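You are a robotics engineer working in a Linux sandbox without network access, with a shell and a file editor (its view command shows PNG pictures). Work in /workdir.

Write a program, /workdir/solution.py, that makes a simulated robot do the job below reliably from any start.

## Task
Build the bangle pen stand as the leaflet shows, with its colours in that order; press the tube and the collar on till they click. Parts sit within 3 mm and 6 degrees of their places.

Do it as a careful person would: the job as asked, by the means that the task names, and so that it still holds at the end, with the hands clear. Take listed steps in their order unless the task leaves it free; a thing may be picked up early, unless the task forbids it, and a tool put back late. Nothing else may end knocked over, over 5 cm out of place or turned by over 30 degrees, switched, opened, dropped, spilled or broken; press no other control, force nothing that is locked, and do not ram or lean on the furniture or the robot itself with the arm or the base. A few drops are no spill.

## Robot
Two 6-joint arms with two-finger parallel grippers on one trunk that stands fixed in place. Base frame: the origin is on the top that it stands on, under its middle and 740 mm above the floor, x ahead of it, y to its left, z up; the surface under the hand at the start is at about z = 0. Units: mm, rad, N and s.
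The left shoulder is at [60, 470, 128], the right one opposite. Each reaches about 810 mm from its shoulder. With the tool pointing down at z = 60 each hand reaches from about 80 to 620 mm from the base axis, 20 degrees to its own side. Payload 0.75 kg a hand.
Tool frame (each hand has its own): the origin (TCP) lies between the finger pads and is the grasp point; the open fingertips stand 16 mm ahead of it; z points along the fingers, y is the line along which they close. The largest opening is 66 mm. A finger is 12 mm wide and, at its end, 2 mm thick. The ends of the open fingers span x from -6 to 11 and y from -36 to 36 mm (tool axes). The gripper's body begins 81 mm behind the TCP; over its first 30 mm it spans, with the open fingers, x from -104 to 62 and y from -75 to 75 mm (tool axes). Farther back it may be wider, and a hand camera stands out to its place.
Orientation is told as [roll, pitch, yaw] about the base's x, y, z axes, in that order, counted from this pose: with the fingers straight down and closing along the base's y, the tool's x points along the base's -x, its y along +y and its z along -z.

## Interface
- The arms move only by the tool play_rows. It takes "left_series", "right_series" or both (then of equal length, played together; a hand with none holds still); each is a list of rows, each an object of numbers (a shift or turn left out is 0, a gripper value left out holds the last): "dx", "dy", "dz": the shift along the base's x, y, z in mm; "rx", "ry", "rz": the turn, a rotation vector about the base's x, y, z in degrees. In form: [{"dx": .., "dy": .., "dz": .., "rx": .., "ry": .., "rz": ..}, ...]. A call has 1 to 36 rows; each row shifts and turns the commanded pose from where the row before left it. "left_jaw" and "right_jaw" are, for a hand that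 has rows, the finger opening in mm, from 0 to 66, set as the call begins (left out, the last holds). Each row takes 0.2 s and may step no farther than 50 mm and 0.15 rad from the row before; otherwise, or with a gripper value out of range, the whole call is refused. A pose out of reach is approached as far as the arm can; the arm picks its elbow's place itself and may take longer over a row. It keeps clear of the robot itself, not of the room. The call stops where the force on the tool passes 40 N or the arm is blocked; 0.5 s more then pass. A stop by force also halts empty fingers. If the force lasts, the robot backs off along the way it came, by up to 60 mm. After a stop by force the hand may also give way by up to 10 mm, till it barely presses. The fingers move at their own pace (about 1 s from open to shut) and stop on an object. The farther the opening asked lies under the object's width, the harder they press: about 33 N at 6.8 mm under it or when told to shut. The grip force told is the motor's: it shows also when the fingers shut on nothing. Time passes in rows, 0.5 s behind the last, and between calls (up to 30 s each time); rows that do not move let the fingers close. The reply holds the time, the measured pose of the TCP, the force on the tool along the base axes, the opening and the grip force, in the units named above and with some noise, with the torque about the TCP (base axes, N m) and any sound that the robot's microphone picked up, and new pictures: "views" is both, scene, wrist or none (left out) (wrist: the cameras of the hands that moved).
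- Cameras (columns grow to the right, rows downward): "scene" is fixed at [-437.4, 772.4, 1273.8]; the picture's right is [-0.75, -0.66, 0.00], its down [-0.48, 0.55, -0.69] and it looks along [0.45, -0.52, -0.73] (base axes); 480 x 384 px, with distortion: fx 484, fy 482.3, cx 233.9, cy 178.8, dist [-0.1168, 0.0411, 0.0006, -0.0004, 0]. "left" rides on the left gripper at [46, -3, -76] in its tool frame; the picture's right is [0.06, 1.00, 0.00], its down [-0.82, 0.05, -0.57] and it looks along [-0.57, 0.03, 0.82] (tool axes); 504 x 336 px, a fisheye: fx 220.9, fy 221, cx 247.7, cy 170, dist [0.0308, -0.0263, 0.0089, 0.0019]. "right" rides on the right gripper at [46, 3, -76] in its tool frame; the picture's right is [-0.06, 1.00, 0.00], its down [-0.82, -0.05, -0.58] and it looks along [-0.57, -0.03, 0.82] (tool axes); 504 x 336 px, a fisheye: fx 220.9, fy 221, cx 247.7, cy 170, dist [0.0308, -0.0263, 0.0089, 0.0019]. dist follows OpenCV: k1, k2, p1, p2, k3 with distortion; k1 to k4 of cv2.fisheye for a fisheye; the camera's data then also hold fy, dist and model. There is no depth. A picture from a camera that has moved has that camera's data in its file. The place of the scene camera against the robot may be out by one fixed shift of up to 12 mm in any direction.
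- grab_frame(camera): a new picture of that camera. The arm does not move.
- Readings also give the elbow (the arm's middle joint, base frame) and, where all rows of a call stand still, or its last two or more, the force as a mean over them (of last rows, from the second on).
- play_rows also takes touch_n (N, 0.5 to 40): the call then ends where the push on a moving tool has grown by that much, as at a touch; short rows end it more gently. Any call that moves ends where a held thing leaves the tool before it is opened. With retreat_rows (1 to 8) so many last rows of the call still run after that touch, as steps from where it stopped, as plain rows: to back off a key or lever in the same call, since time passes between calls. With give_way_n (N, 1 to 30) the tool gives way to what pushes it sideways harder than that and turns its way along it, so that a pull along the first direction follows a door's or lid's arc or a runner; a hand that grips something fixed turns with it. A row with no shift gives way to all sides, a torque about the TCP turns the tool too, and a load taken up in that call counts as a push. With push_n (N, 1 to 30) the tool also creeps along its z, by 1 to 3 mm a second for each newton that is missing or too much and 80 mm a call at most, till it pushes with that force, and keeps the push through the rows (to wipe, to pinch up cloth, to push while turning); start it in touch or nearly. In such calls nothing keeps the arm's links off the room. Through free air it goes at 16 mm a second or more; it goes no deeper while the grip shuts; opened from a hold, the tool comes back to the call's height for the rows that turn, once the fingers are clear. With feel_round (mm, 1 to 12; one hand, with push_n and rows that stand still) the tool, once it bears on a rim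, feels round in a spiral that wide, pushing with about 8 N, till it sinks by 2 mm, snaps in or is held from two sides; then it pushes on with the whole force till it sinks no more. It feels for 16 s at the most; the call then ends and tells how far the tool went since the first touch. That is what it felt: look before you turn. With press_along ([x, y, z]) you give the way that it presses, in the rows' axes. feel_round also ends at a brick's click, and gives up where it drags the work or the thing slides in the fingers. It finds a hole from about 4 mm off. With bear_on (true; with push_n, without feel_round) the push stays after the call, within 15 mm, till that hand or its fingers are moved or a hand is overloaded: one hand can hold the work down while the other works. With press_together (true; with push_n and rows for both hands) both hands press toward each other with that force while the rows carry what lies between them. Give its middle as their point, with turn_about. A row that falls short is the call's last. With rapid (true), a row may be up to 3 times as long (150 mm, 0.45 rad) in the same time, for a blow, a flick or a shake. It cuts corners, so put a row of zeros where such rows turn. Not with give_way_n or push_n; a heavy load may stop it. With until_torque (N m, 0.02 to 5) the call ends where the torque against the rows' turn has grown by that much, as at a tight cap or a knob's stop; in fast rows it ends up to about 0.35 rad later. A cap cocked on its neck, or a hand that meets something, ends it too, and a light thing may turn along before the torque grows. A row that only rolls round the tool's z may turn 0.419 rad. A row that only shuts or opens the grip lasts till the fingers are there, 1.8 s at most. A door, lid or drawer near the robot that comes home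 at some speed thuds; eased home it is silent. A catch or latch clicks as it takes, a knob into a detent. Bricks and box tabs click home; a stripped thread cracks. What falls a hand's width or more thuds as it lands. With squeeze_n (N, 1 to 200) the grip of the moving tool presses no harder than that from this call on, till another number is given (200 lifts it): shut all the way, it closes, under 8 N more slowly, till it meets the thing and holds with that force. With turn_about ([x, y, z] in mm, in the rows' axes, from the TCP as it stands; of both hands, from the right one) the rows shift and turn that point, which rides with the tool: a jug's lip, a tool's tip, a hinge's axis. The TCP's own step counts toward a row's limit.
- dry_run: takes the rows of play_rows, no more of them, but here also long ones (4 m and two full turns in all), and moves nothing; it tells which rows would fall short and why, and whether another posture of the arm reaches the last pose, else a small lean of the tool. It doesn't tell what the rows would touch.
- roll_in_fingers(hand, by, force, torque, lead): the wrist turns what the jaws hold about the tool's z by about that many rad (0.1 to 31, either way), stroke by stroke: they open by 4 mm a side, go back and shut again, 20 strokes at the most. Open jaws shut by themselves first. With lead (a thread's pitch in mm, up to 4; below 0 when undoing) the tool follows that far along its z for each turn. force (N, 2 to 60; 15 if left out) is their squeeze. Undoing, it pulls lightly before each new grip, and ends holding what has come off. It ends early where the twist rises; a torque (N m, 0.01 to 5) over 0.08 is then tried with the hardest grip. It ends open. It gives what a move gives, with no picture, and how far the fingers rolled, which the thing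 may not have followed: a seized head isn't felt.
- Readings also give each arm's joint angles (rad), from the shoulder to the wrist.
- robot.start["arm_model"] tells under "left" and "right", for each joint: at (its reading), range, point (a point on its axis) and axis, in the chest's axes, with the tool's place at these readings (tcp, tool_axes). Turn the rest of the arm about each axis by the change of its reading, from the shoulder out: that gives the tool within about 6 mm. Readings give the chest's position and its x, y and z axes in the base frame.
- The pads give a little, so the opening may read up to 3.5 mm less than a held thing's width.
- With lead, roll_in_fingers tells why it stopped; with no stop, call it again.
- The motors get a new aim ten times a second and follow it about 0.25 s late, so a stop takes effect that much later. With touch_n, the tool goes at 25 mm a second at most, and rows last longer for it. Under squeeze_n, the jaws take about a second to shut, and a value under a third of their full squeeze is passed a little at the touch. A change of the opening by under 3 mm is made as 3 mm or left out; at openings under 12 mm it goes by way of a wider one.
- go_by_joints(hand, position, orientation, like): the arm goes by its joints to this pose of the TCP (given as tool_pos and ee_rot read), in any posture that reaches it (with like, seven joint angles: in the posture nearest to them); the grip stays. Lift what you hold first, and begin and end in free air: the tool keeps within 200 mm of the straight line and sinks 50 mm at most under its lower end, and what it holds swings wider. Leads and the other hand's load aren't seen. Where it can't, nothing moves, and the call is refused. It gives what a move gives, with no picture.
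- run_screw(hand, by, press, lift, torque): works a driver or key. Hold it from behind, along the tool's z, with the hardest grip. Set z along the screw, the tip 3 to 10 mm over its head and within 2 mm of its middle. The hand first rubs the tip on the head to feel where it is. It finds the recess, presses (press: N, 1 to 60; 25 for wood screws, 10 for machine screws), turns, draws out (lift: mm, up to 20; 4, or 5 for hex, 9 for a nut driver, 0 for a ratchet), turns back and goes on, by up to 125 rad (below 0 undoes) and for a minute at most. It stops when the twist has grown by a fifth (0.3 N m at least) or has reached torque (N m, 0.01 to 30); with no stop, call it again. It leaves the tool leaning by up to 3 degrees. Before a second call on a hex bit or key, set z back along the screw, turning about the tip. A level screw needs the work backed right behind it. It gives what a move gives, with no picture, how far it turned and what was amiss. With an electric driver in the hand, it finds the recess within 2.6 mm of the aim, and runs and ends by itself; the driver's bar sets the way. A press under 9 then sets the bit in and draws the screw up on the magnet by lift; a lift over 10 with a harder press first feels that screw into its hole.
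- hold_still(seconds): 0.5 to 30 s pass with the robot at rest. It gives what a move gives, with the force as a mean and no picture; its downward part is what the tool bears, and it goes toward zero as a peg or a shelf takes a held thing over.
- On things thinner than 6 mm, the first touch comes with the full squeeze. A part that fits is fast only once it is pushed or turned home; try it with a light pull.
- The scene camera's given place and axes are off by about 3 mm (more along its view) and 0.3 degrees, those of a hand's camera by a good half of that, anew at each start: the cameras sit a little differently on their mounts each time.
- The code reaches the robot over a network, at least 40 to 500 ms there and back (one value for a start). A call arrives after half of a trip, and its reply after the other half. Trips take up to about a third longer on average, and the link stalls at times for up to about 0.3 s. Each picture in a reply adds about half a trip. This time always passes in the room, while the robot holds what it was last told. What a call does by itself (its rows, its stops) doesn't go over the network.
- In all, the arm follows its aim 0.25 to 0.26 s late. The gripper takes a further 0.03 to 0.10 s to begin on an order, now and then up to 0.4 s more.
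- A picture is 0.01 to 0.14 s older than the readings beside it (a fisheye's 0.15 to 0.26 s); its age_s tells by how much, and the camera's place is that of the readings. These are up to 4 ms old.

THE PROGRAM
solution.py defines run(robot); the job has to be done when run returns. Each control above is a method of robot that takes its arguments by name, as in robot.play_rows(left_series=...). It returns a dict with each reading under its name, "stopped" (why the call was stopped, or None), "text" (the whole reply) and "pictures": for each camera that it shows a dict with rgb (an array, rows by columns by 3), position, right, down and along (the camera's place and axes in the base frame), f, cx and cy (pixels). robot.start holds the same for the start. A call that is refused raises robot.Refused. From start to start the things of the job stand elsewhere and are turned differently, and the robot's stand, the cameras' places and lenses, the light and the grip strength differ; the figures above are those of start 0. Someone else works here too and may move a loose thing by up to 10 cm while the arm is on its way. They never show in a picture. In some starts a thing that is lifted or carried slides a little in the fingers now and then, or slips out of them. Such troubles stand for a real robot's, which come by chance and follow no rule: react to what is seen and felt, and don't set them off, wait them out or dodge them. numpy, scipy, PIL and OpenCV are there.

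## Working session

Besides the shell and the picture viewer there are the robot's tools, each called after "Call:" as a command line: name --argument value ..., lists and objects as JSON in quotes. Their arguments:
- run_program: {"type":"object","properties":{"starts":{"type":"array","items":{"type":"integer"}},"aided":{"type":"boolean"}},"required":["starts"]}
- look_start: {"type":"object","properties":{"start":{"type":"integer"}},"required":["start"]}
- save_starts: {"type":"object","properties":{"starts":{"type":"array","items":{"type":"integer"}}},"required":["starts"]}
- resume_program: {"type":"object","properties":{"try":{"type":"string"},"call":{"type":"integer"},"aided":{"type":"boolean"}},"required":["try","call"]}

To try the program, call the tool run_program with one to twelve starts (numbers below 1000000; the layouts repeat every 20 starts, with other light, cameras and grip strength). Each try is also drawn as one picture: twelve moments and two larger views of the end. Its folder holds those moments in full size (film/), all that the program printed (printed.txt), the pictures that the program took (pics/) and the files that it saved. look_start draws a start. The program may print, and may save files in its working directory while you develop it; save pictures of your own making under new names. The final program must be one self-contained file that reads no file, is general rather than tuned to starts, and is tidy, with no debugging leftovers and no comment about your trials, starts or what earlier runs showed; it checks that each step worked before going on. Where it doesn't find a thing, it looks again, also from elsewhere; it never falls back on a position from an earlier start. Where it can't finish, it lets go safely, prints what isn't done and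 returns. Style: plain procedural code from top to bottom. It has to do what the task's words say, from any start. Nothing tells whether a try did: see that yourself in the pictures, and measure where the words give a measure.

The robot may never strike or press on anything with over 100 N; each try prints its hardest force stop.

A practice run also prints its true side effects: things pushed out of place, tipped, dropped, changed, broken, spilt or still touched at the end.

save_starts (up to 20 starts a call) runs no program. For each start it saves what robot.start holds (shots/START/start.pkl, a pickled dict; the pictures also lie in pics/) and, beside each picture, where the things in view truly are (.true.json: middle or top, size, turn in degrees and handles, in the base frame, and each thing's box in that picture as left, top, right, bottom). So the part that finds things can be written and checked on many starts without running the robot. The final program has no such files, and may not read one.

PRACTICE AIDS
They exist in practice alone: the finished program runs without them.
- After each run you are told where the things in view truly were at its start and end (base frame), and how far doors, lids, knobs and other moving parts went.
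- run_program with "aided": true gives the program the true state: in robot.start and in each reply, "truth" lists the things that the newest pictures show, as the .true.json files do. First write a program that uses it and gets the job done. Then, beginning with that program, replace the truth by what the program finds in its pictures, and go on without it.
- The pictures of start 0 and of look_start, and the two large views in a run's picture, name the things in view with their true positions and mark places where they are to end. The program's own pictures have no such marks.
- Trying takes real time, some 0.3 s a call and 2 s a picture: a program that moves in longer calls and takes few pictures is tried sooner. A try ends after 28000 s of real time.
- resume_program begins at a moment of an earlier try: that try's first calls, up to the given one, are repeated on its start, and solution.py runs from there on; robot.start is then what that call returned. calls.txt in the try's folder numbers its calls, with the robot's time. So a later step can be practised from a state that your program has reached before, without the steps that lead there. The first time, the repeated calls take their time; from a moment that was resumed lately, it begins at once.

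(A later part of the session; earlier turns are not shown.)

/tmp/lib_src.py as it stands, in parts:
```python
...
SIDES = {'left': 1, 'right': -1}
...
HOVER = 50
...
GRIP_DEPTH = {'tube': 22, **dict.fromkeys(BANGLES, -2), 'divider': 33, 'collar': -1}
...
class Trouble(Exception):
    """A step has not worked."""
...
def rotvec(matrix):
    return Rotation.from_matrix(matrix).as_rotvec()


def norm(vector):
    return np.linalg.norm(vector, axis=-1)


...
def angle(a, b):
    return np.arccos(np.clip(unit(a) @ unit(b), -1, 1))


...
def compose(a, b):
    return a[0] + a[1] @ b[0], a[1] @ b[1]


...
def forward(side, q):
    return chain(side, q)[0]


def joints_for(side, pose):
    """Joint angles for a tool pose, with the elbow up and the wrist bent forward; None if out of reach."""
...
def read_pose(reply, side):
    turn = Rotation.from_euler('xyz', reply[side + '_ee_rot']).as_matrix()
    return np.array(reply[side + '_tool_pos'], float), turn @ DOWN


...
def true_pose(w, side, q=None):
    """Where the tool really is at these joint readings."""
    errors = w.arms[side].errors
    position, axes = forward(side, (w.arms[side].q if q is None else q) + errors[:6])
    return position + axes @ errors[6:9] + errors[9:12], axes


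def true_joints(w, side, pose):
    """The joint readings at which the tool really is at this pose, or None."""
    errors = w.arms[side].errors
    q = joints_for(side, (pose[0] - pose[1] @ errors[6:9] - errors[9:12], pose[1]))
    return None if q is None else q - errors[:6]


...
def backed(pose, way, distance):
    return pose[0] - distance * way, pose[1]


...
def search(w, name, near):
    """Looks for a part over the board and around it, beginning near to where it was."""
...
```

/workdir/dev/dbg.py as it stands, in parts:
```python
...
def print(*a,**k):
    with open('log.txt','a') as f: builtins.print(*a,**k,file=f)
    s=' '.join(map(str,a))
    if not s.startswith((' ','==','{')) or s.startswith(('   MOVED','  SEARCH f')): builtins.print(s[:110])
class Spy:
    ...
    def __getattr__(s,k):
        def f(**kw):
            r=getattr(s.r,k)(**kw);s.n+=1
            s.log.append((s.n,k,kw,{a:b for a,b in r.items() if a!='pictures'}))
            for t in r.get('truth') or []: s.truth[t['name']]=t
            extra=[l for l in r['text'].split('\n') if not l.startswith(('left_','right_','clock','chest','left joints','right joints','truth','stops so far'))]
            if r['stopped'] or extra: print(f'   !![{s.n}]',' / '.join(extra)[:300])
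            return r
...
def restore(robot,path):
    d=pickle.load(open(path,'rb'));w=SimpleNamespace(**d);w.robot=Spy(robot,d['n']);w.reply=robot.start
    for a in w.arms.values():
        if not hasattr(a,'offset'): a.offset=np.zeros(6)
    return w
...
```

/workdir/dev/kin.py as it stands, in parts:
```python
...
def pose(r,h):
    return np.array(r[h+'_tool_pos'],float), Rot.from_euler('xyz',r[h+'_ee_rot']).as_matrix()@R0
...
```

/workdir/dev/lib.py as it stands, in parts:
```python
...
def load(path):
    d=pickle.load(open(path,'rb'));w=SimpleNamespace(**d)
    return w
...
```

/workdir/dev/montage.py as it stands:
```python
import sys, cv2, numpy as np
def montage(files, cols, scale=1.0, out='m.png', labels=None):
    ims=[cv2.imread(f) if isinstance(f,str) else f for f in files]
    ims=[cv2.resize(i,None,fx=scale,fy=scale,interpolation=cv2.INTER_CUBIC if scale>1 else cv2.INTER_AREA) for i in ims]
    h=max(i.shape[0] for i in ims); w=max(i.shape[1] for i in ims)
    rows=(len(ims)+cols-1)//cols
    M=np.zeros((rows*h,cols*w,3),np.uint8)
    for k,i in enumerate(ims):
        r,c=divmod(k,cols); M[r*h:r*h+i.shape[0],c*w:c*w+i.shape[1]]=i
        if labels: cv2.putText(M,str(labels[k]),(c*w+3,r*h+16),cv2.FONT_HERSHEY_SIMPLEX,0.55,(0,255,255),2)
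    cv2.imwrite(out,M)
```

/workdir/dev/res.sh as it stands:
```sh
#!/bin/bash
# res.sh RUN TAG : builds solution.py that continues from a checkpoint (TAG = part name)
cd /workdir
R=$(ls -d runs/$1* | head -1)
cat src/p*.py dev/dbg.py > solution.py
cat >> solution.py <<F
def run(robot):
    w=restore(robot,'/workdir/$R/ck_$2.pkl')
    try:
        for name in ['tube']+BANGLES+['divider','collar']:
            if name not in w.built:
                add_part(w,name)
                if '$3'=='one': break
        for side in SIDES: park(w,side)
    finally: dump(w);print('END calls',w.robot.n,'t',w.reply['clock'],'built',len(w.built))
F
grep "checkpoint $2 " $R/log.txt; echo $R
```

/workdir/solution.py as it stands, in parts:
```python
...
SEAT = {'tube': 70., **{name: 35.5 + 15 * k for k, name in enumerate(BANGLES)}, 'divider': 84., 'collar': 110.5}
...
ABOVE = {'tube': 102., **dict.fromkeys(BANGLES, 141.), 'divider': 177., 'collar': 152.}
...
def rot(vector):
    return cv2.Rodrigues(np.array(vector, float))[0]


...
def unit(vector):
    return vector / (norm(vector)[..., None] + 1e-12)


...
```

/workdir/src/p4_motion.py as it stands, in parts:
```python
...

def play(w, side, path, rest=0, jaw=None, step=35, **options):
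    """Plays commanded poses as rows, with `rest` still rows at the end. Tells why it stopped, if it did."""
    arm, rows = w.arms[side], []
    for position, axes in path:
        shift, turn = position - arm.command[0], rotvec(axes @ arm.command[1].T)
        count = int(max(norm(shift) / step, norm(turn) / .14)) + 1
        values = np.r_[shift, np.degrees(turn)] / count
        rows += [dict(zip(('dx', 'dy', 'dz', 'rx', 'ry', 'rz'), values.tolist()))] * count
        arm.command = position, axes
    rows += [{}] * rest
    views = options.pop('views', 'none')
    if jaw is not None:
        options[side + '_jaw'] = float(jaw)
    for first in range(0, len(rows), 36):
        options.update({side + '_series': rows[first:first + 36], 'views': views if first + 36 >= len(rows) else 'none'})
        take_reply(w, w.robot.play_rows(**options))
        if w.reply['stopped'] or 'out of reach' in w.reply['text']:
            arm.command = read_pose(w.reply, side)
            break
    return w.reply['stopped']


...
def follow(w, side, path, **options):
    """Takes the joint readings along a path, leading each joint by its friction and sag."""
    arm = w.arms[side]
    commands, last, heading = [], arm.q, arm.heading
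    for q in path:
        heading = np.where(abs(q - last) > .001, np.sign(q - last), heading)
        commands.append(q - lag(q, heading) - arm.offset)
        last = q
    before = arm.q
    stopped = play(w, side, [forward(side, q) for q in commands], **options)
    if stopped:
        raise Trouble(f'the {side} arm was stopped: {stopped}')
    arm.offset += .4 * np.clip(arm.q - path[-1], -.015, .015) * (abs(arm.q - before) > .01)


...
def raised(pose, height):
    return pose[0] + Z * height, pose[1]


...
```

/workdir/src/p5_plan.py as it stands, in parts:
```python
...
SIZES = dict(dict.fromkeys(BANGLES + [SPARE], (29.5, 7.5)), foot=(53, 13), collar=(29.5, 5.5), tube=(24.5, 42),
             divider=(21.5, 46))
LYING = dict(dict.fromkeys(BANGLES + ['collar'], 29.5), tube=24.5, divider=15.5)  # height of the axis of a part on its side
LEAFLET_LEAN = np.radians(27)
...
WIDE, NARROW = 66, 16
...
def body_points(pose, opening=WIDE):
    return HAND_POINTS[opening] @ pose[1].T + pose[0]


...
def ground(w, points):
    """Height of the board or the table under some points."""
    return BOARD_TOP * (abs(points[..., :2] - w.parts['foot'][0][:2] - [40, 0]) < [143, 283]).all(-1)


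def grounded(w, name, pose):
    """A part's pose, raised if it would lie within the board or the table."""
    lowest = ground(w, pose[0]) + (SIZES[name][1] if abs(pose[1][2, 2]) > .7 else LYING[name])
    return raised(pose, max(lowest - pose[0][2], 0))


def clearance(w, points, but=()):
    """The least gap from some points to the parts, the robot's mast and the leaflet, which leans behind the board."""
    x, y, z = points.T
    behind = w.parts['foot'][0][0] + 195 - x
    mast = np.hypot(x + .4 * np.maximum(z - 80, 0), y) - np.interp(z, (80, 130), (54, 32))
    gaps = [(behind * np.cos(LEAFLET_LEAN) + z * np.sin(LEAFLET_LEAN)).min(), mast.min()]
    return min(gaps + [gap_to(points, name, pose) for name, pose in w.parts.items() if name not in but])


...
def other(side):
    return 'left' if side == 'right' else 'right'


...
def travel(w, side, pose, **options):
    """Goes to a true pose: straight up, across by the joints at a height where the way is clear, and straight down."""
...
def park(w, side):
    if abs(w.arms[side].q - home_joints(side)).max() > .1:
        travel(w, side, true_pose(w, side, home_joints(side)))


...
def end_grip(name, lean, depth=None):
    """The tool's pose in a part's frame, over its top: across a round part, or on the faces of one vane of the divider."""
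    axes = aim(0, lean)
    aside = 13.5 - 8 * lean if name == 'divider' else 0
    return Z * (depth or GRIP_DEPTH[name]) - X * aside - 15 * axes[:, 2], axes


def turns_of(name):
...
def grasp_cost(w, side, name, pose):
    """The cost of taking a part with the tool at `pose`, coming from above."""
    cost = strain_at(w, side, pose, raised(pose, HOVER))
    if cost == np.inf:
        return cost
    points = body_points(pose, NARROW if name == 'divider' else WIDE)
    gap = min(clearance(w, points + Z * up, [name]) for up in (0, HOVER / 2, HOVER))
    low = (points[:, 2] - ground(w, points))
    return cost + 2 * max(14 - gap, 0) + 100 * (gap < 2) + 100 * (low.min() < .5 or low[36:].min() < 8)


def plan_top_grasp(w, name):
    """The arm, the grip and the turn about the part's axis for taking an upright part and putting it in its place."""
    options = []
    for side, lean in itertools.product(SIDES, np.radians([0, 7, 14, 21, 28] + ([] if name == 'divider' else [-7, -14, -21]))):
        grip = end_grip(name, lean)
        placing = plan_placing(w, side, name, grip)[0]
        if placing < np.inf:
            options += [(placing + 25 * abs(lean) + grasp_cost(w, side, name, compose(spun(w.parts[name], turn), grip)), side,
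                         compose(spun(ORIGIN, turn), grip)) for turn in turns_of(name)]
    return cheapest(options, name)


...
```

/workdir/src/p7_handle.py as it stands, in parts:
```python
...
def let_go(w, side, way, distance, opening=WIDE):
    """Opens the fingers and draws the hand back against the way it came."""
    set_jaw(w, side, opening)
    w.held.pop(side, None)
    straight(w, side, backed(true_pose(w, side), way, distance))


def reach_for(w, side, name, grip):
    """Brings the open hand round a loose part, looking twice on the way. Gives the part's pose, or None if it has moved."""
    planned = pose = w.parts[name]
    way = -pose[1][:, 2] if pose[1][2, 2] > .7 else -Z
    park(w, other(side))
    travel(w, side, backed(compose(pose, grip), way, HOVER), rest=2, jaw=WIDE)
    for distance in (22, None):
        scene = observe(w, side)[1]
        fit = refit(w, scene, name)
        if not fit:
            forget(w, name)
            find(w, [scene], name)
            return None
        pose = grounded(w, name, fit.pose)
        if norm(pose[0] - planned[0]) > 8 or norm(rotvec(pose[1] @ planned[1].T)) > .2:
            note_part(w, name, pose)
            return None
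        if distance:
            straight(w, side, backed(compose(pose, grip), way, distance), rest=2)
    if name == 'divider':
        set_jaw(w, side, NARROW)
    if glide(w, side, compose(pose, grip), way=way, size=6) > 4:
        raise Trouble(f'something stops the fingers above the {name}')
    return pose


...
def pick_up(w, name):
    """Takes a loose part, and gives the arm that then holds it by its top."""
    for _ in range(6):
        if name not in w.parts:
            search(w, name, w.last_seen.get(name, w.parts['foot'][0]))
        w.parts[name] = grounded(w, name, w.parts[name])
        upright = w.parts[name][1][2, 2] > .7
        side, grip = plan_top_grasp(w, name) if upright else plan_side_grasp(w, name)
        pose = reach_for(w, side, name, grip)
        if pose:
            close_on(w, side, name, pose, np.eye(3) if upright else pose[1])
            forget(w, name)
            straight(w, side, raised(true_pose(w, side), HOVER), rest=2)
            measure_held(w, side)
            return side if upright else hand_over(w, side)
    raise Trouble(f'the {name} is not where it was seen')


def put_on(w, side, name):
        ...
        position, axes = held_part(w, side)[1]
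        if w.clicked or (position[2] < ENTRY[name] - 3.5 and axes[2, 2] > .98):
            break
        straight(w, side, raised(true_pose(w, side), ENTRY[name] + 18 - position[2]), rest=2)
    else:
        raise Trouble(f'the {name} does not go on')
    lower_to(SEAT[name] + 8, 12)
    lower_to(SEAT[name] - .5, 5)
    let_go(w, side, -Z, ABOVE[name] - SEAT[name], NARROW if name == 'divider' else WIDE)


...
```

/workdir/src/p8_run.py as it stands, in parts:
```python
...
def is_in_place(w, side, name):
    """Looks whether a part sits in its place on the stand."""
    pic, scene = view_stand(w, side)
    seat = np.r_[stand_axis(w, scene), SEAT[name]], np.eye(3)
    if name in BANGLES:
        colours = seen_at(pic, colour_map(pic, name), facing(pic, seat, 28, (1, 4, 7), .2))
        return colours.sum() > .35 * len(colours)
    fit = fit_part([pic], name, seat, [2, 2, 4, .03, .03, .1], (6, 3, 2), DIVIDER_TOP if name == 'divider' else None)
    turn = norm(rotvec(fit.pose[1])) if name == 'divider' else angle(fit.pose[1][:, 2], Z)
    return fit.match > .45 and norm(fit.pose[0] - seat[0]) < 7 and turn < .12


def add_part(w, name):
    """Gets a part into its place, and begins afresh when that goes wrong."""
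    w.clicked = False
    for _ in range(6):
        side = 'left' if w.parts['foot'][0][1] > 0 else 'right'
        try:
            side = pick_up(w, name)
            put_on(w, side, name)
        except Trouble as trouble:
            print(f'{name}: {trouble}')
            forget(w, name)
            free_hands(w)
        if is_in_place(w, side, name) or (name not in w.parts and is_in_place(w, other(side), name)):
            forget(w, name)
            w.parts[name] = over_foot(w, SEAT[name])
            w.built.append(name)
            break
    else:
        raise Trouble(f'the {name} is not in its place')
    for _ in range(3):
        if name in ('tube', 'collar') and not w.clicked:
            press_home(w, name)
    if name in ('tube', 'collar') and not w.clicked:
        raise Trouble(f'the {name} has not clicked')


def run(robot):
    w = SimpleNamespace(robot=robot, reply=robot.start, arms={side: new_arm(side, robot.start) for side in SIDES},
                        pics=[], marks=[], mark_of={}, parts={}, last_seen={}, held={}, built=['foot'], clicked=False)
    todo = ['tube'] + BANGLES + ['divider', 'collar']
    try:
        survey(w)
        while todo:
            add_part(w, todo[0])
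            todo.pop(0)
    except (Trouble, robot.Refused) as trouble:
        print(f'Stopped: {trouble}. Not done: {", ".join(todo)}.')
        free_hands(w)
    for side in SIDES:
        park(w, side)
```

```bash
cd /workdir && python3 - <<'E'
def sub(p,a,b):
    s=open(p).read();assert s.count(a)==1,(p,a,s.count(a));open(p,'w').write(s.replace(a,b))
sub('src/p5_plan.py','''"""The least gap from some points to the parts, the robot's mast and the leaflet, which leans behind the board."""''',
'''"""The least gap from some points to the parts, the robot's mast and shoulders, and the leaflet behind the board."""''')
sub('src/p5_plan.py','''    gaps = [(behind * np.cos(LEAFLET_LEAN) + z * np.sin(LEAFLET_LEAN)).min(), mast.min()]
''','''    shoulders = np.hypot(x - 60, abs(y) - 470) - np.interp(z, (75, 105), (108, 60))
    gaps = [(behind * np.cos(LEAFLET_LEAN) + z * np.sin(LEAFLET_LEAN)).min(), mast.min(), shoulders.min()]
''')
sub('src/p5_plan.py','''    low = (points[:, 2] - ground(w, points))
    return cost + 2''','''    low = points[:, 2] - ground(w, points)
    cost += 15 * sum(norm(pose[0] - tried[0]) < 12 and norm(rotvec(pose[1] @ tried[1].T)) < .35 for tried in w.tried)
    return cost + 2''')
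sub('src/p5_plan.py','''coming from above."""''','''coming from above. What has been tried costs more."""''')
sub('src/p5_plan.py',"[-7, -14, -21]","[-7, -14, -21, -28]")
sub('src/p7_handle.py',"    park(w, other(side))\n    travel(w, side, backed(compose(pose, grip), way, HOVER), rest=2, jaw=WIDE)\n",
"    w.tried.append(compose(pose, grip))\n    park(w, other(side))\n    travel(w, side, backed(w.tried[-1], way, HOVER), rest=2, jaw=WIDE)\n")
sub('src/p8_run.py',"last_seen={}, held={}, built=['foot'], clicked=False)","last_seen={}, tried=[], held={}, built=['foot'],\n                        clicked=False)")
sub('src/p8_run.py',"    w.clicked = False\n","    w.clicked, w.tried = False, []\n")
sub('dev/dbg.py',"    for a in w.arms.values():\n","    w.tried=[]\n    for a in w.arms.values():\n")
E
cd dev; cat > s19.py <<'E'
from lib import *
D=pickle.load(open('../runs/025_start135/dry.pkl','rb'))
Q=np.array([q for q,t in D]);bad=np.array(['body' in t for q,t in D])
w=load('../runs/024_start135/ck_pink.pkl');w.tried=[]
g=np.array([clearance(w,body_points(forward('right',q)),[n for n in w.parts]) for q in Q])
for lo,hi in((-200,-10),(-10,2),(2,8),(8,14),(14,20),(20,300)):
    k=(g>=lo)&(g<hi);print(lo,hi,k.sum(),bad[k].sum())
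_c=cheapest
def cheapest(o,n):
    print('cost',sorted(round(x[0],1) for x in o)[:5]);return _c(o,n)
for k in range(3):
    s,grip=plan_top_grasp(w,'pink');P=compose(w.parts['pink'],grip);w.tried.append(P)
    print(s,np.degrees(angle(grip[1][:,2],-Z)),P[0],P[1][:,2],true_joints(w,s,P),clearance(w,body_points(P),['pink']))
E
python3 s19.py
```

```text
-200 -10 189 187
-10 2 47 40
2 8 37 23
8 14 21 7
14 20 31 2
20 300 375 0
right 28.00000000021554 [ 156.82 -335.14   28.01] [-0.25  0.08 -0.96] [ 0.66 -0.28  2.64  0.34  0.93 -2.84] 8.624357208643175
right 28.00000000021554 [ 156.92 -336.35   27.83] [-0.26  0.16 -0.95] [ 0.58 -0.31  2.67  0.42  0.92  0.33] 2.136278018149767
right 28.00000000021554 [ 156.82 -335.14   28.01] [-0.25  0.08 -0.96] [ 0.66 -0.28  2.64  0.34  0.93 -2.84] 8.624357208643175
```

```bash
cd /workdir && python3 - <<'E'
def sub(p,a,b):
    s=open(p).read();assert s.count(a)==1,(p,a,s.count(a));open(p,'w').write(s.replace(a,b))
sub('src/p4_motion.py','''def play(w, side, path, rest=0, jaw=None, step=35, **options):''','''def rows_through(poses, step=35, turn_step=.14):
    """Rows that lead from the first of some poses through the others."""
    rows = []
    for a, b in zip(poses, poses[1:]):
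        shift, turn = b[0] - a[0], rotvec(b[1] @ a[1].T)
        count = int(max(norm(shift) / step, norm(turn) / turn_step)) + 1
        values = np.r_[shift, np.degrees(turn)] / count
        rows += [dict(zip(('dx', 'dy', 'dz', 'rx', 'ry', 'rz'), values.tolist()))] * count
    return rows


def can_reach(w, side, *poses):
    """Asks the robot whether the arm gets to some true poses in turn without meeting its own body."""
    corners = [w.arms[side].q] + [true_joints(w, side, pose) for pose in poses]
    path = [forward(side, q) for a, b in zip(corners, corners[1:]) for q in np.linspace(a, b, 7)[1:]]
    rows = rows_through([w.arms[side].command] + path, np.inf, np.inf)
    return 'fall short' not in w.robot.dry_run(**{side + '_series': rows})['text']


def play(w, side, path, rest=0, jaw=None, step=35, **options):''')
sub('src/p4_motion.py','''    arm, rows = w.arms[side], []
    for position, axes in path:
        shift, turn = position - arm.command[0], rotvec(axes @ arm.command[1].T)
        count = int(max(norm(shift) / step, norm(turn) / .14)) + 1
        values = np.r_[shift, np.degrees(turn)] / count
        rows += [dict(zip(('dx', 'dy', 'dz', 'rx', 'ry', 'rz'), values.tolist()))] * count
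        arm.command = position, axes
    rows += [{}] * rest
''','''    arm = w.arms[side]
    path = [arm.command] + path
    rows, arm.command = rows_through(path, step) + [{}] * rest, path[-1]
''')
sub('src/p5_plan.py',"np.interp(z, (75, 105), (108, 60))","np.interp(z, (75, 105), (96, 48))")
sub('src/p7_handle.py',"""    park(w, other(side))
    travel(w, side, backed(w.tried[-1], way, HOVER), rest=2, jaw=WIDE)
""","""    park(w, other(side))
    if not can_reach(w, side, raised(w.tried[-1], HOVER), w.tried[-1]):
        return None
    travel(w, side, backed(w.tried[-1], way, HOVER), rest=2, jaw=WIDE)
""")
sub('src/p7_handle.py',"""looking twice on the way. Gives the part's pose, or None if it has moved.\"\"\"""","""looking twice on the way.

    Gives the part's pose, or None if it has moved or the arm can't get there.
    \"\"\"""")
sub('src/p7_handle.py',"""    for _ in range(6):
        if name not in w.parts:""","""    for _ in range(12):
        if name not in w.parts:""")
sub('src/p7_handle.py',"raise Trouble(f'the {name} is not where it was seen')","raise Trouble(f'the {name} cannot be taken')")
sub('src/p8_run.py',"    turn = norm(rotvec(fit.pose[1])) if name == 'divider' else angle(fit.pose[1][:, 2], Z)\n    return fit.match > .45 and norm(fit.pose[0] - seat[0]) < 7 and turn < .12",
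"    return fit.match > .45 and norm(fit.pose[0] - seat[0]) < 7 and angle(fit.pose[1][:, 2], Z) < .12")
sub('dev/dbg.py',"('left_','right_','clock',","('every row','left_','right_','clock',")
E
grep -n "divider" runs/024_start137/log.txt | cut -c1-230; python3 dev/sheet.py 024_start137 divider; cp m.png m2.png;  python3 dev/sheet.py 024_start139 check_pink; bash dev/res.sh 024_start135 pink
```

```text
1:{'foot': array([301.7, -10.1,  24.9]), 'red': array([314.9, 134.4,  19.5]), 'yellow': array([205. , 113.4,  18.3]), 'green': array([ 340.8, -202.1,   19.6]), 'blue': array([198.8, 222.6,  18.4]), 'pink': array([190.2, -49.7,  15
126:== checkpoint divider call 238 t 550.9
127:  reach left divider lean 7
128:  [241] refit divider ('[477.3 115.6  58. ] ax[-0.2  0.1 57.3]', array([0.2, 0.4, 0. ]), 0.86, 0.99) ([478.0, 115.0, 58.0], 0, -91.0, [12.0, 104.0])
129:  [241] refit divider ('[477.3 115.6  58. ] ax[-0.2  0.1 57.3]', array([0.2, 0.4, 0. ]), 0.86, 0.99) ([478.0, 115.0, 58.0], 0, -91.0, [12.0, 104.0])
130:  [243] refit divider ('[477.  115.5  58.4] ax[-0.2  0.2 57.3]', array([-0.1,  0.3,  0.4]), 0.86, 0.99) ([478.0, 115.0, 58.0], 0, -91.0, [12.0, 104.0])
131:  [243] refit divider ('[477.  115.5  58.4] ax[-0.2  0.2 57.3]', array([-0.1,  0.3,  0.4]), 0.86, 0.99) ([478.0, 115.0, 58.0], 0, -91.0, [12.0, 104.0])
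134:  [251] held l divider [-7.8  2.2 45.2] ax[ -8.3  -0.3 -56.7] m0.87 v0.57 | rel [176.3 127.5 114.4] ax[ 0.8  0.1 57.3] w 1.0 ([479.0, 117.0, 113.0], 1, -93.0, [67.0, 159.0])
135:== checkpoint put_divider call 251 t 578.2
136:  [253] held l divider [-8.2  0.6 47.4] ax[ -8.3   0.  -56.7] m0.96 v0.53 | rel [ -1.3   2.1 172. ] ax[ 0.4 -0.1 57.3] w 1.0 ([302.0, -8.0, 173.0], 0, -179.0, [126.0, 219.0])
139:  [259] held l divider [-8.2  0.4 47.7] ax[ -8.3  -0.  -56.7] m0.86 v0.56 | rel [  0.9  -1.1 162.5] ax[ 0.3 -0.2 57.3] w 1.0 ([304.0, -11.0, 163.0], 0, -178.0, [117.0, 210.0])
142:  [265] held l divider [-8.6  0.8 42.3] ax[ -6.5   0.3 -56.9] m0.65 v0.52 | rel [ -0.5  -1.5 150.2] ax[ 0.6  1.1 57.3] w 1.0 ([302.0, -12.0, 145.0], 1, -178.0, [99.0, 192.0])
146:  [277] inplace divider False [-0.9  1.6 83.4] [-0.1  0.6  8.1] m0.77 v0.96 ([303.0, -8.0, 84.0], 0, -176.0, [38.0, 130.0]) ([303.0, -8.0, 25.0], 0, -90.0, [12.0, 38.0])
147:NOT IN PLACE divider 277
149:  [280] inplace divider True [ 0.1  4.6 83.7] [1.6 0.  3.3] m0.94 v0.96 ([303.0, -8.0, 84.0], 0, -176.0, [38.0, 130.0]) ([303.0, -8.0, 25.0], 0, -90.0, [12.0, 38.0])
== checkpoint pink call 207 t 472.6
runs/024_start135
```

View /workdir/m2.png

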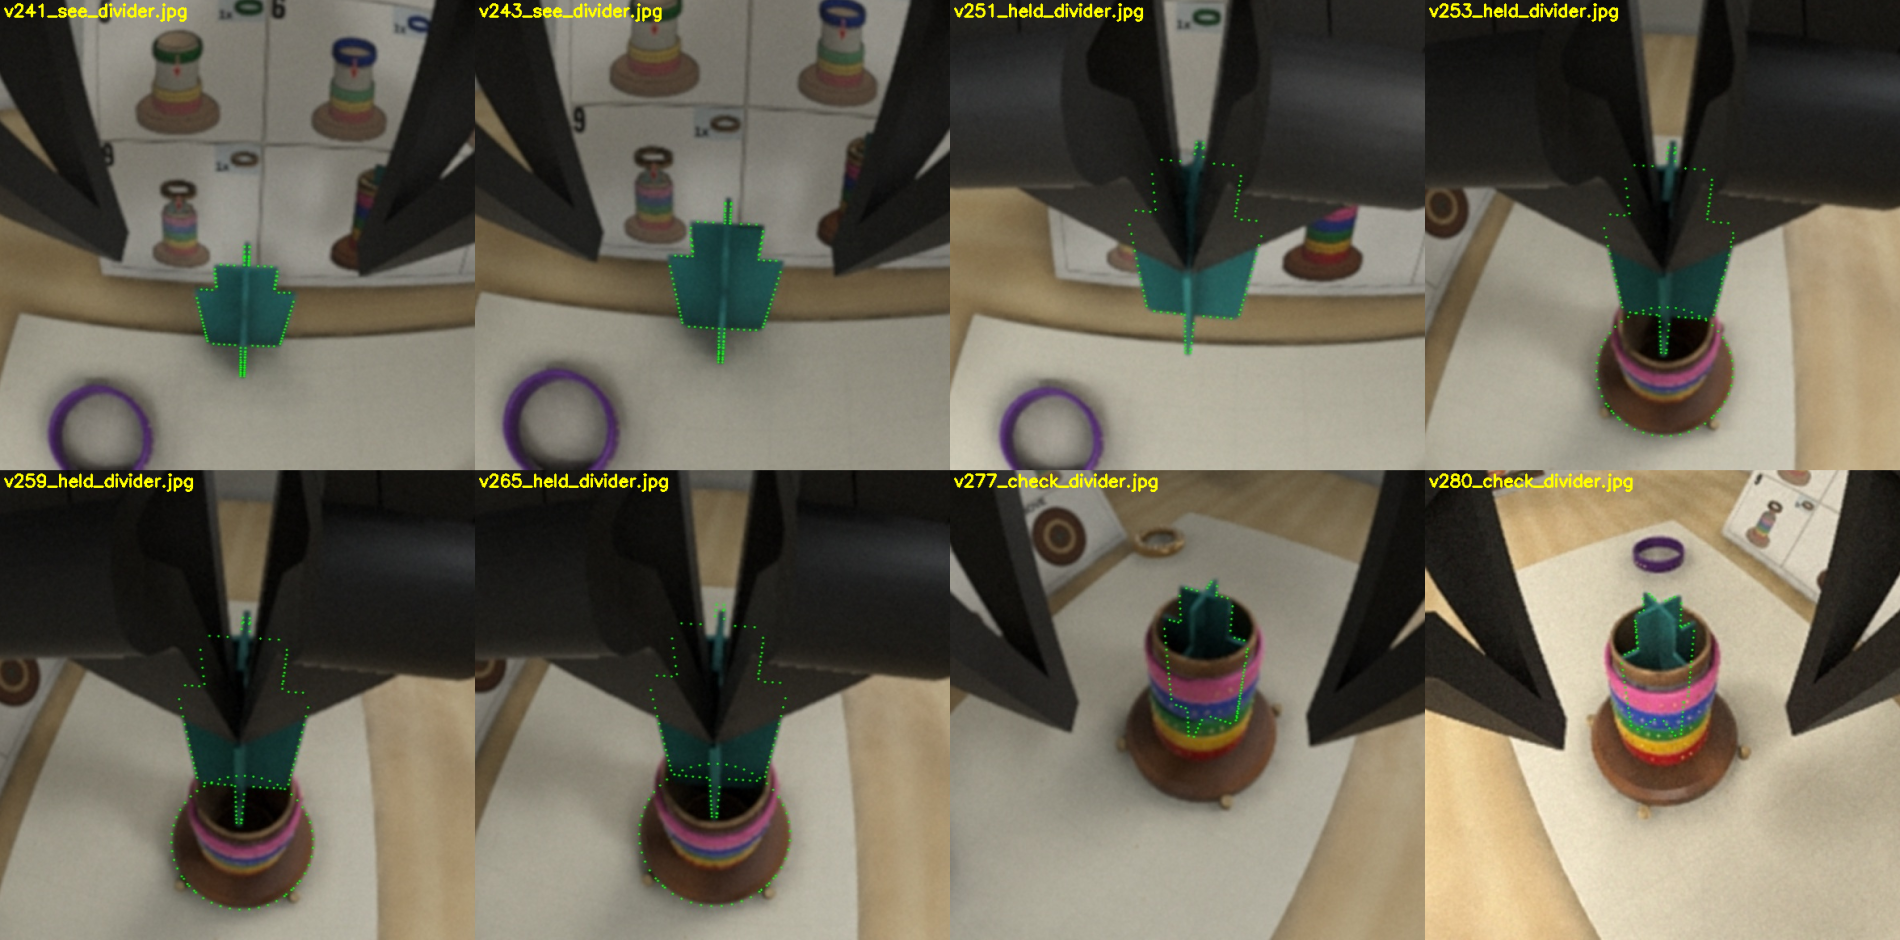

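View /workdir/m.png

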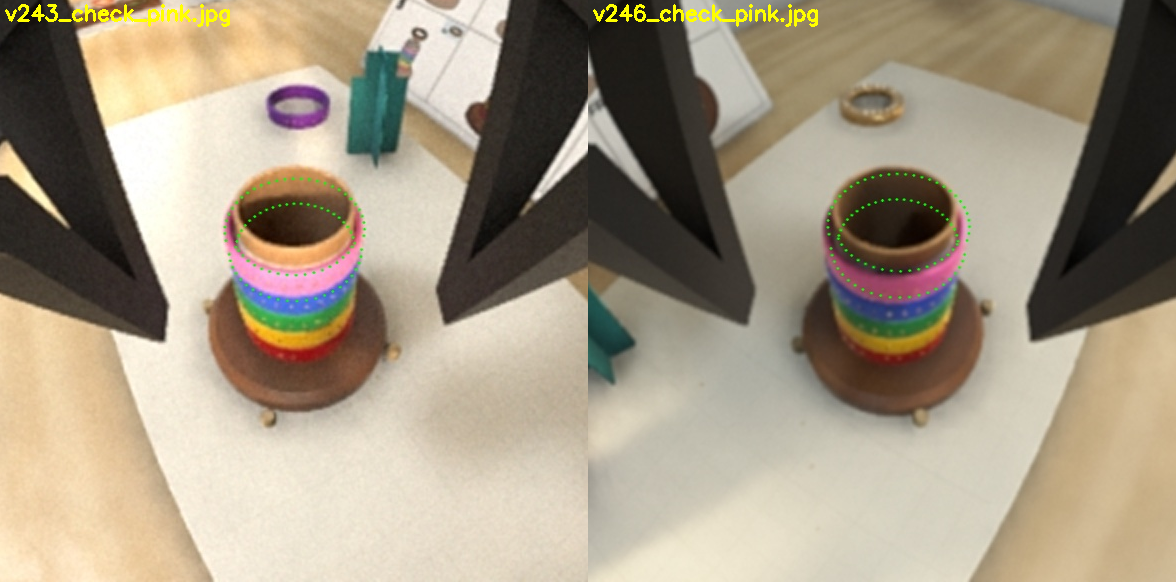

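```bash
cd /workdir/dev && cat > s20.py <<'E'
from lib import *
import re
def m90(a): return (a+45)%90-45
for d in sorted(sum((glob.glob(f'/workdir/runs/{a}*/log.pkl') for a in sys.argv[1:]),[])):
    w=load(d);out=[]
    for n in w.notes:
        if n[3]=='divider':
            R=n[5][1];out.append('%.0f/%.0f'%(m90(np.degrees(np.arctan2(R[1,0],R[0,0]))),m90(n[6][2])));last=n[1]
    if not out: continue
    seq=[]
    for n,k,kw,r in w.log:
        if last<=n<=last+12 and k=='play_rows':
            s='right' if 'right_series' in kw else 'left';P=true_pose(w,s,joints_for(s,read_pose(r,s)))
            seq.append('%.0f(%.1f)%s'%(P[0][2],m90(np.degrees(np.arctan2(P[1][1,1],P[1][0,1]))),'J' if s+'_jaw' in kw else ''))
            if s+'_jaw' in kw: break
    L=[l for l in open(d[:-3]+'txt') if 'inplace divider' in l][0]
    print(d.split('/')[-2][4:],' '.join(out[1:]),'|',seq[0],*seq[-2:],'| seen',re.search(r'\] \[(.*?)\]',L[20:])[1].split()[2],'true',m90(float(re.search(r'\], \d+, (-?[\d.]+)',L)[1])))
E
python3 s20.py 02
```

```text
start102 -1/-1 -1/-1 -1/-1 | 201(-1.1) 139(-0.8) 136(-0.9)J | seen -2. true -1.0
start106 -0/1 -1/0 -1/0 | 195(-0.3) 132(-0.0) 131(-0.1) | seen -1.2 true 1.0
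start113 -1/-2 -1/-2 -2/-2 | 198(-0.6) 132(-0.2) 132(-0.4)J | seen 1.7 true -1.0
start116 0/1 0/1 0/1 | 196(2.3) 133(1.5) 129(1.7)J | seen -2.5 true 1.0
start118 0/1 -0/1 -0/1 | 191(-0.1) 132(0.0) 132(0.1) | seen -0.7 true 1.0
start120 -0/0 0/0 0/0 | 196(1.0) 131(1.1) 129(1.1)J | seen 5. true 1.0
start121 -0/-1 -0/0 0/0 | 198(-0.2) 131(0.3) 129(0.3)J | seen 1.4 true 0.0
start134 -1/0 -0/0 -0/0 | 197(-0.1) 132(0.0) 131(-0.0)J | seen -3.6 true 1.0
start137 1/1 1/2 2/2 | 191(2.7) 129(2.7) 127(2.7)J | seen 8.1 true 4.0
start139 -0/-1 0/-1 1/-1 | 199(0.8) 135(0.8) 132(0.8)J | seen 1.2 true -4.0
```

Call:
resume_program --try "024_start135" --call 207 --aided true

```text
start 135: the program ran to its end; ended at 789 s after 159 calls; force stops 0; side effects: none; picture: runs/026_start135/film.png
truly, at the start (base frame, mm): red silk bangle middle [370.0, -47.0, 20.0], turned -109.0 degrees; yellow silk bangle middle [176.0, -180.0, 20.0], turned 149.0 degrees; green silk bangle middle [330.0, -168.0, 20.0], turned 49.0 degrees; blue silk bangle middle [144.0, 29.0, 17.0], turned 164.0 degrees; pink silk bangle middle [154.0, -333.0, 15.0], turned 14.0 degrees; card divider middle [431.0, -177.0, 58.0], turned 90.0 degrees; card tube middle [300.0, 64.0, 37.0], turned 151.0 degrees; pearl collar middle [383.0, -281.0, 18.0], turned -90.0 degrees; round foot middle [253.0, -60.0, 25.0], turned -90.0 degrees; cream work board middle [293.0, -60.0, 10.0], turned -90.0 degrees; purple silk bangle middle [363.0, 140.0, 20.0], turned -90.0 degrees; pen stand leaflet middle [579.0, -54.0, 133.0], turned -88.0 degrees
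truly, at the end (base frame, mm): red silk bangle middle [253.0, -59.0, 36.0], turned -99.0 degrees; yellow silk bangle middle [253.0, -59.0, 51.0], turned 149.0 degrees; green silk bangle middle [252.0, -60.0, 66.0], turned 79.0 degrees; blue silk bangle middle [253.0, -59.0, 81.0], turned 176.0 degrees; pink silk bangle middle [253.0, -59.0, 96.0], turned -123.0 degrees; card divider middle [252.0, -59.0, 84.0], turned -176.0 degrees; card tube middle [252.0, -59.0, 70.0], turned 57.0 degrees; pearl collar middle [252.0, -59.0, 110.0], turned -61.0 degrees; purple silk bangle middle [363.0, 140.0, 20.0], turned -90.0 degrees; thin bangle middle [306.0, 620.0, 18.0], turned -90.0 degrees; thin bangle middle [208.0, 620.0, 18.0], turned -90.0 degrees; bangle rest middle [208.0, 620.0, 8.0], turned -90.0 degrees; round foot middle [252.0, -59.0, 25.0], turned -90.0 degrees; cream work board middle [293.0, -60.0, 10.0], turned -90.0 degrees; tight pompom middle [338.0, 725.0, 17.0], turned -90.0 degrees; hanging ring middle [258.0, 725.0, 4.0], turned -90.0 degrees
pink: the pink cannot be taken
NOT IN PLACE pink 221
NOT IN PLACE pink 224
  SEARCH found 226 [ 152.9 -335.2   12.4] ax[-12.8 -11.3  54.7] ([154.0, -333.0, 15.0], 16, 14.0, [-2.0, 33.0]
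pink: there is no room to take the pink
NOT IN PLACE pink 231
NOT IN PLACE pink 234
  SEARCH found 236 [ 154.3 -339.8    9. ] ax[-11.9 -10.   55.1] ([154.0, -333.0, 15.0], 16, 14.0, [-2.0, 33.0]
pink: there is no room to take the pink
NOT IN PLACE pink 241
NOT IN PLACE pink 244
  SEARCH found 246 [ 152.9 -334.    13.3] ax[-11.3 -10.9  55.1] ([154.0, -333.0, 15.0], 16, 14.0, [-2.0, 33.0]
END calls 366 t 789.1 built 9
```

```bash
cd /workdir && sed -n '/SEARCH found 246/,/inplace/p' runs/026_start135/log.txt | cut -c1-200 | head -30; grep -c "fall short" runs/026_start135/log.txt; grep "fall short" runs/026_start135/log.txt | head -12 | cut -c1-150
```

```text
  SEARCH found 246 [ 152.9 -334.    13.3] ax[-11.3 -10.9  55.1] ([154.0, -333.0, 15.0], 16, 14.0, [-2.0, 33.0])
  reach right pink lean 28
  [251] refit pink ('[ 152.2 -335.2   15.4] ax[-11.2  -9.7  55.3]', array([-0.1, -0. , -0.4]), 0.75, 0.99) ([154.0, -333.0, 15.0], 16, 14.0, [-2.0, 33.0])
  [253] refit pink ('[ 152.4 -335.6   15.9] ax[-11.4  -9.8  55.3]', array([-0. , -0.2, -0. ]), 0.68, 0.99) ([154.0, -333.0, 15.0], 16, 14.0, [-2.0, 33.0])
   [256] glide 1.4 [-0.2 -0.7  1.3]
   closed [257] tcp [ 154.9 -336.    32.5] lag [-5.2 -0.3 -6.7] F [-1.7, -1.0, 1.8] w 57.2 13.6
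  [259] held r pink [ 2.2 -0.3 16.3] ax[-27.8  -0.9 -50.1] m0.75 v0.87 | rel [ -98.5 -272.1   67.5] ax[-12.9  -9.9  55. ] w 57.2 ([155.0, -331.0, 66.0], 16, 13.0, [48.0, 84.0])
== checkpoint put_pink call 259 t 591.4
  [262] held r pink [ 2.1  0.8 15.3] ax[-27.8  -0.7 -50.1] m0.92 v0.86 | rel [  0.1  -2.3 138.6] ax[-0.   1.  57.3] w 57.2 ([253.0, -61.0, 137.0], 1, -123.0, [129.0, 145.0])
   axis [0. 0.]
   [264] glide -0.5 [ 0.3  0.7 -0.5]
  [265] held r pink [ 1.8  0.6 15.6] ax[-27.8  -0.7 -50.1] m0.93 v0.86 | rel [  0.7   1.  128.8] ax[-0.   0.9 57.3] w 57.2 ([254.0, -58.0, 127.0], 1, -123.0, [119.0, 135.0])
   axis [0. 0.]
   [270] glide 0.1 [-0.2  0.9  0.1]
  [271] held r pink [ 1.5  0.7 16.2] ax[-27.7  -0.4 -50.1] m0.64 v0.86 | rel [ -0.1   1.5 108.9] ax[-0.4  1.1 57.3] w 57.2 ([253.0, -59.0, 108.0], 1, -123.0, [100.0, 116.0])
   [272] glide 0.8 [0.3 0.5 0.8]
   [277] glide 1.3 [0.5 0.4 1.3]
   axis [-0.2  0.4]
  [281] inplace pink True 0.99 ([253.0, -60.0, 96.0], 0, -124.0, [88.0, 103.0]) ([253.0, -60.0, 25.0], 0, -90.0, [12.0, 38.0])
12
   !![208] right hand would fall short: row 8, 9, 10, 11, 12 (row 8: the arm would meet the robot's body; short by 3.0 mm and 0.0 rad; no clear postur
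   !![209] right hand would fall short: row 9, 10, 11, 12 (row 9: the arm would meet the robot's body; short by 10.0 mm and 0.0 rad; no clear posture 
   !![210] right hand would fall short: row 8, 9, 10, 11, 12 (row 8: the arm would meet the robot's body; short by 3.0 mm and 0.0 rad; no clear postur
   !![211] right hand would fall short: row 9, 10, 11, 12 (row 9: the arm would meet the robot's body; short by 10.0 mm and 0.0 rad; no clear posture 
   !![212] right hand would fall short: row 8, 9, 10, 11, 12 (row 8: the arm would meet the robot's body; short by 3.0 mm and 0.0 rad; no clear postur
   !![213] right hand would fall short: row 9, 10, 11, 12 (row 9: the arm would meet the robot's body; short by 10.0 mm and 0.0 rad; no clear posture 
   !![214] right hand would fall short: row 8, 9, 10, 11, 12 (row 8: the arm would meet the robot's body; short by 3.0 mm and 0.0 rad; no clear postur
   !![215] right hand would fall short: row 9, 10, 11, 12 (row 9: the arm would meet the robot's body; short by 10.0 mm and 0.0 rad; no clear posture 
   !![216] right hand would fall short: row 8, 9, 10, 11, 12 (row 8: the arm would meet the robot's body; short by 3.0 mm and 0.0 rad; no clear postur
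   !![217] right hand would fall short: row 9, 10, 11, 12 (row 9: the arm would meet the robot's body; short by 10.0 mm and 0.0 rad; no clear posture 
   !![218] right hand would fall short: row 8, 9, 10, 11, 12 (row 8: the arm would meet the robot's body; short by 3.0 mm and 0.0 rad; no clear postur
   !![219] right hand would fall short: row 9, 10, 11, 12 (row 9: the arm would meet the robot's body; short by 10.0 mm and 0.0 rad; no clear posture 
```

```bash
cd /workdir && python3 - <<'E'
def sub(p,a,b):
    s=open(p).read();assert s.count(a)==1,(p,a,s.count(a));open(p,'w').write(s.replace(a,b))
sub('src/p5_plan.py',"np.interp(z, (75, 105), (96, 48))","np.interp(z, (75, 110), (110, 60))")
sub('src/p5_plan.py',"""    aside = 13.5 - 8 * lean if name == 'divider' else 0
    return Z * (depth or GRIP_DEPTH[name]) - X * aside - 15 * axes[:, 2], axes
""","""    aside = 13.5 - 8 * lean if name == 'divider' else 0
    depth = depth or GRIP_DEPTH[name] + 4 * lean ** 2
    return Z * depth - X * aside - 15 * axes[:, 2], axes
""")
sub('src/p5_plan.py',"""    for side, lean in itertools.product(SIDES, np.radians([0, 7, 14, 21, 28] + ([] if name == 'divider' else [-7, -14, -21, -28]))):
        grip = end_grip(name, lean)
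""","""    for lean, side in itertools.product(sorted(np.radians(range(0, 29, 7) if name == 'divider' else range(-49, 50, 7)), key=abs), SIDES):
        if any(option[0] < 25 * abs(lean) for option in options):
            break
        grip = end_grip(name, lean)
""")
E
cd dev; cat > s19.py <<'E'
import lib
from lib import *
w=load('../runs/024_start135/ck_pink.pkl');w.tried=[]
_c=cheapest;COST=[0]
def ch(o,n):
    COST[0]=min(x[0] for x in o);return _c(o,n)
lib.cheapest=ch
for k in range(3):
    t=time.time();s,grip=plan_top_grasp(w,'pink');P=compose(w.parts['pink'],grip);w.tried.append(P)
    print(s,round(COST[0]),round(np.degrees(angle(grip[1][:,2],-Z))),P[0],P[1][:,2],true_joints(w,s,P),round(clearance(w,body_points(P),['pink'])),round(time.time()-t,1))
w.tried=[]
for name in ('collar','divider'): w.parts.pop(name)
for y in range(-420,-190,40):
    row=[]
    for x in range(20,221,40):
        w.parts['pink']=grounded(w,'pink',(np.array([x,y,0.]),np.eye(3)))
        try: s,grip=plan_top_grasp(w,'pink');row.append('%3d/%2d'%(COST[0],round(np.degrees(angle(grip[1][:,2],-Z)))))
        except Trouble: row.append('  --  ')
    print(y,*row)
E
python3 s19.py
```

```text
right 16 35 [ 154.16 -328.97   28.98] [-0.1  -0.34 -0.93] [ 1.06 -0.11  2.49 -0.03  1.11  0.13] 49 0.5
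right 17 35 [ 149.97 -327.66   28.21] [ 0.18 -0.43 -0.88] [ 1.32 -0.08  2.51 -0.25  1.12  0.05] 31 0.5
right 17 35 [ 157.21 -332.21   29.16] [-0.3  -0.13 -0.95] [ 0.79 -0.15  2.52  0.21  1.07  0.2 ] 33 0.4
-420   --     --     --     --     6/14   0/ 0
-380   --     --     --    27/28   6/14   0/ 0
-340  13/28  13/28  13/28   9/21   6/14   0/ 0
-300   9/21   9/21   9/21   6/14   3/ 7   0/ 0
-260   3/ 7   3/ 7   3/ 7   3/ 7   0/ 0   0/ 0
-220   0/ 0   0/ 0   0/ 0   0/ 0   0/ 0   0/ 0
```

```bash
cd /workdir && python3 - <<'E'
def sub(p,a,b):
    s=open(p).read();assert s.count(a)==1,(p,a,s.count(a));open(p,'w').write(s.replace(a,b))
sub('src/p5_plan.py',"""    lowest = ground(w, pose[0]) + (SIZES[name][1] if abs(pose[1][2, 2]) > .7 else LYING[name])
""","""    (radius, half), rise = SIZES[name], abs(pose[1][2, 2])
    tilted = half * rise + radius * norm(pose[1][:2, 2]) - 1
    lowest = max(ground(w, pose[0]) + half, tilted) if rise > .7 else ground(w, pose[0]) + LYING[name]
""")
sub('src/p7_handle.py',"""    let_go(w, side, -Z, ABOVE[name] - SEAT[name], NARROW if name == 'divider' else WIDE)
""","""    if name == 'divider':
        let_go(w, side, rot(Z * turn) @ unit(X - 2 * Z), 50, NARROW)
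    else:
        let_go(w, side, -Z, ABOVE[name] - SEAT[name])
""")
sub('dev/dbg.py',"or s.startswith(('   MOVED','  SEARCH f')): builtins.print(s[:110])","and not s.startswith('NOT IN'): builtins.print(s[:110])")
E
cat src/p*.py dev/dbg.py > solution.py && python3 -c "import solution"
```

```text
(no output)
```

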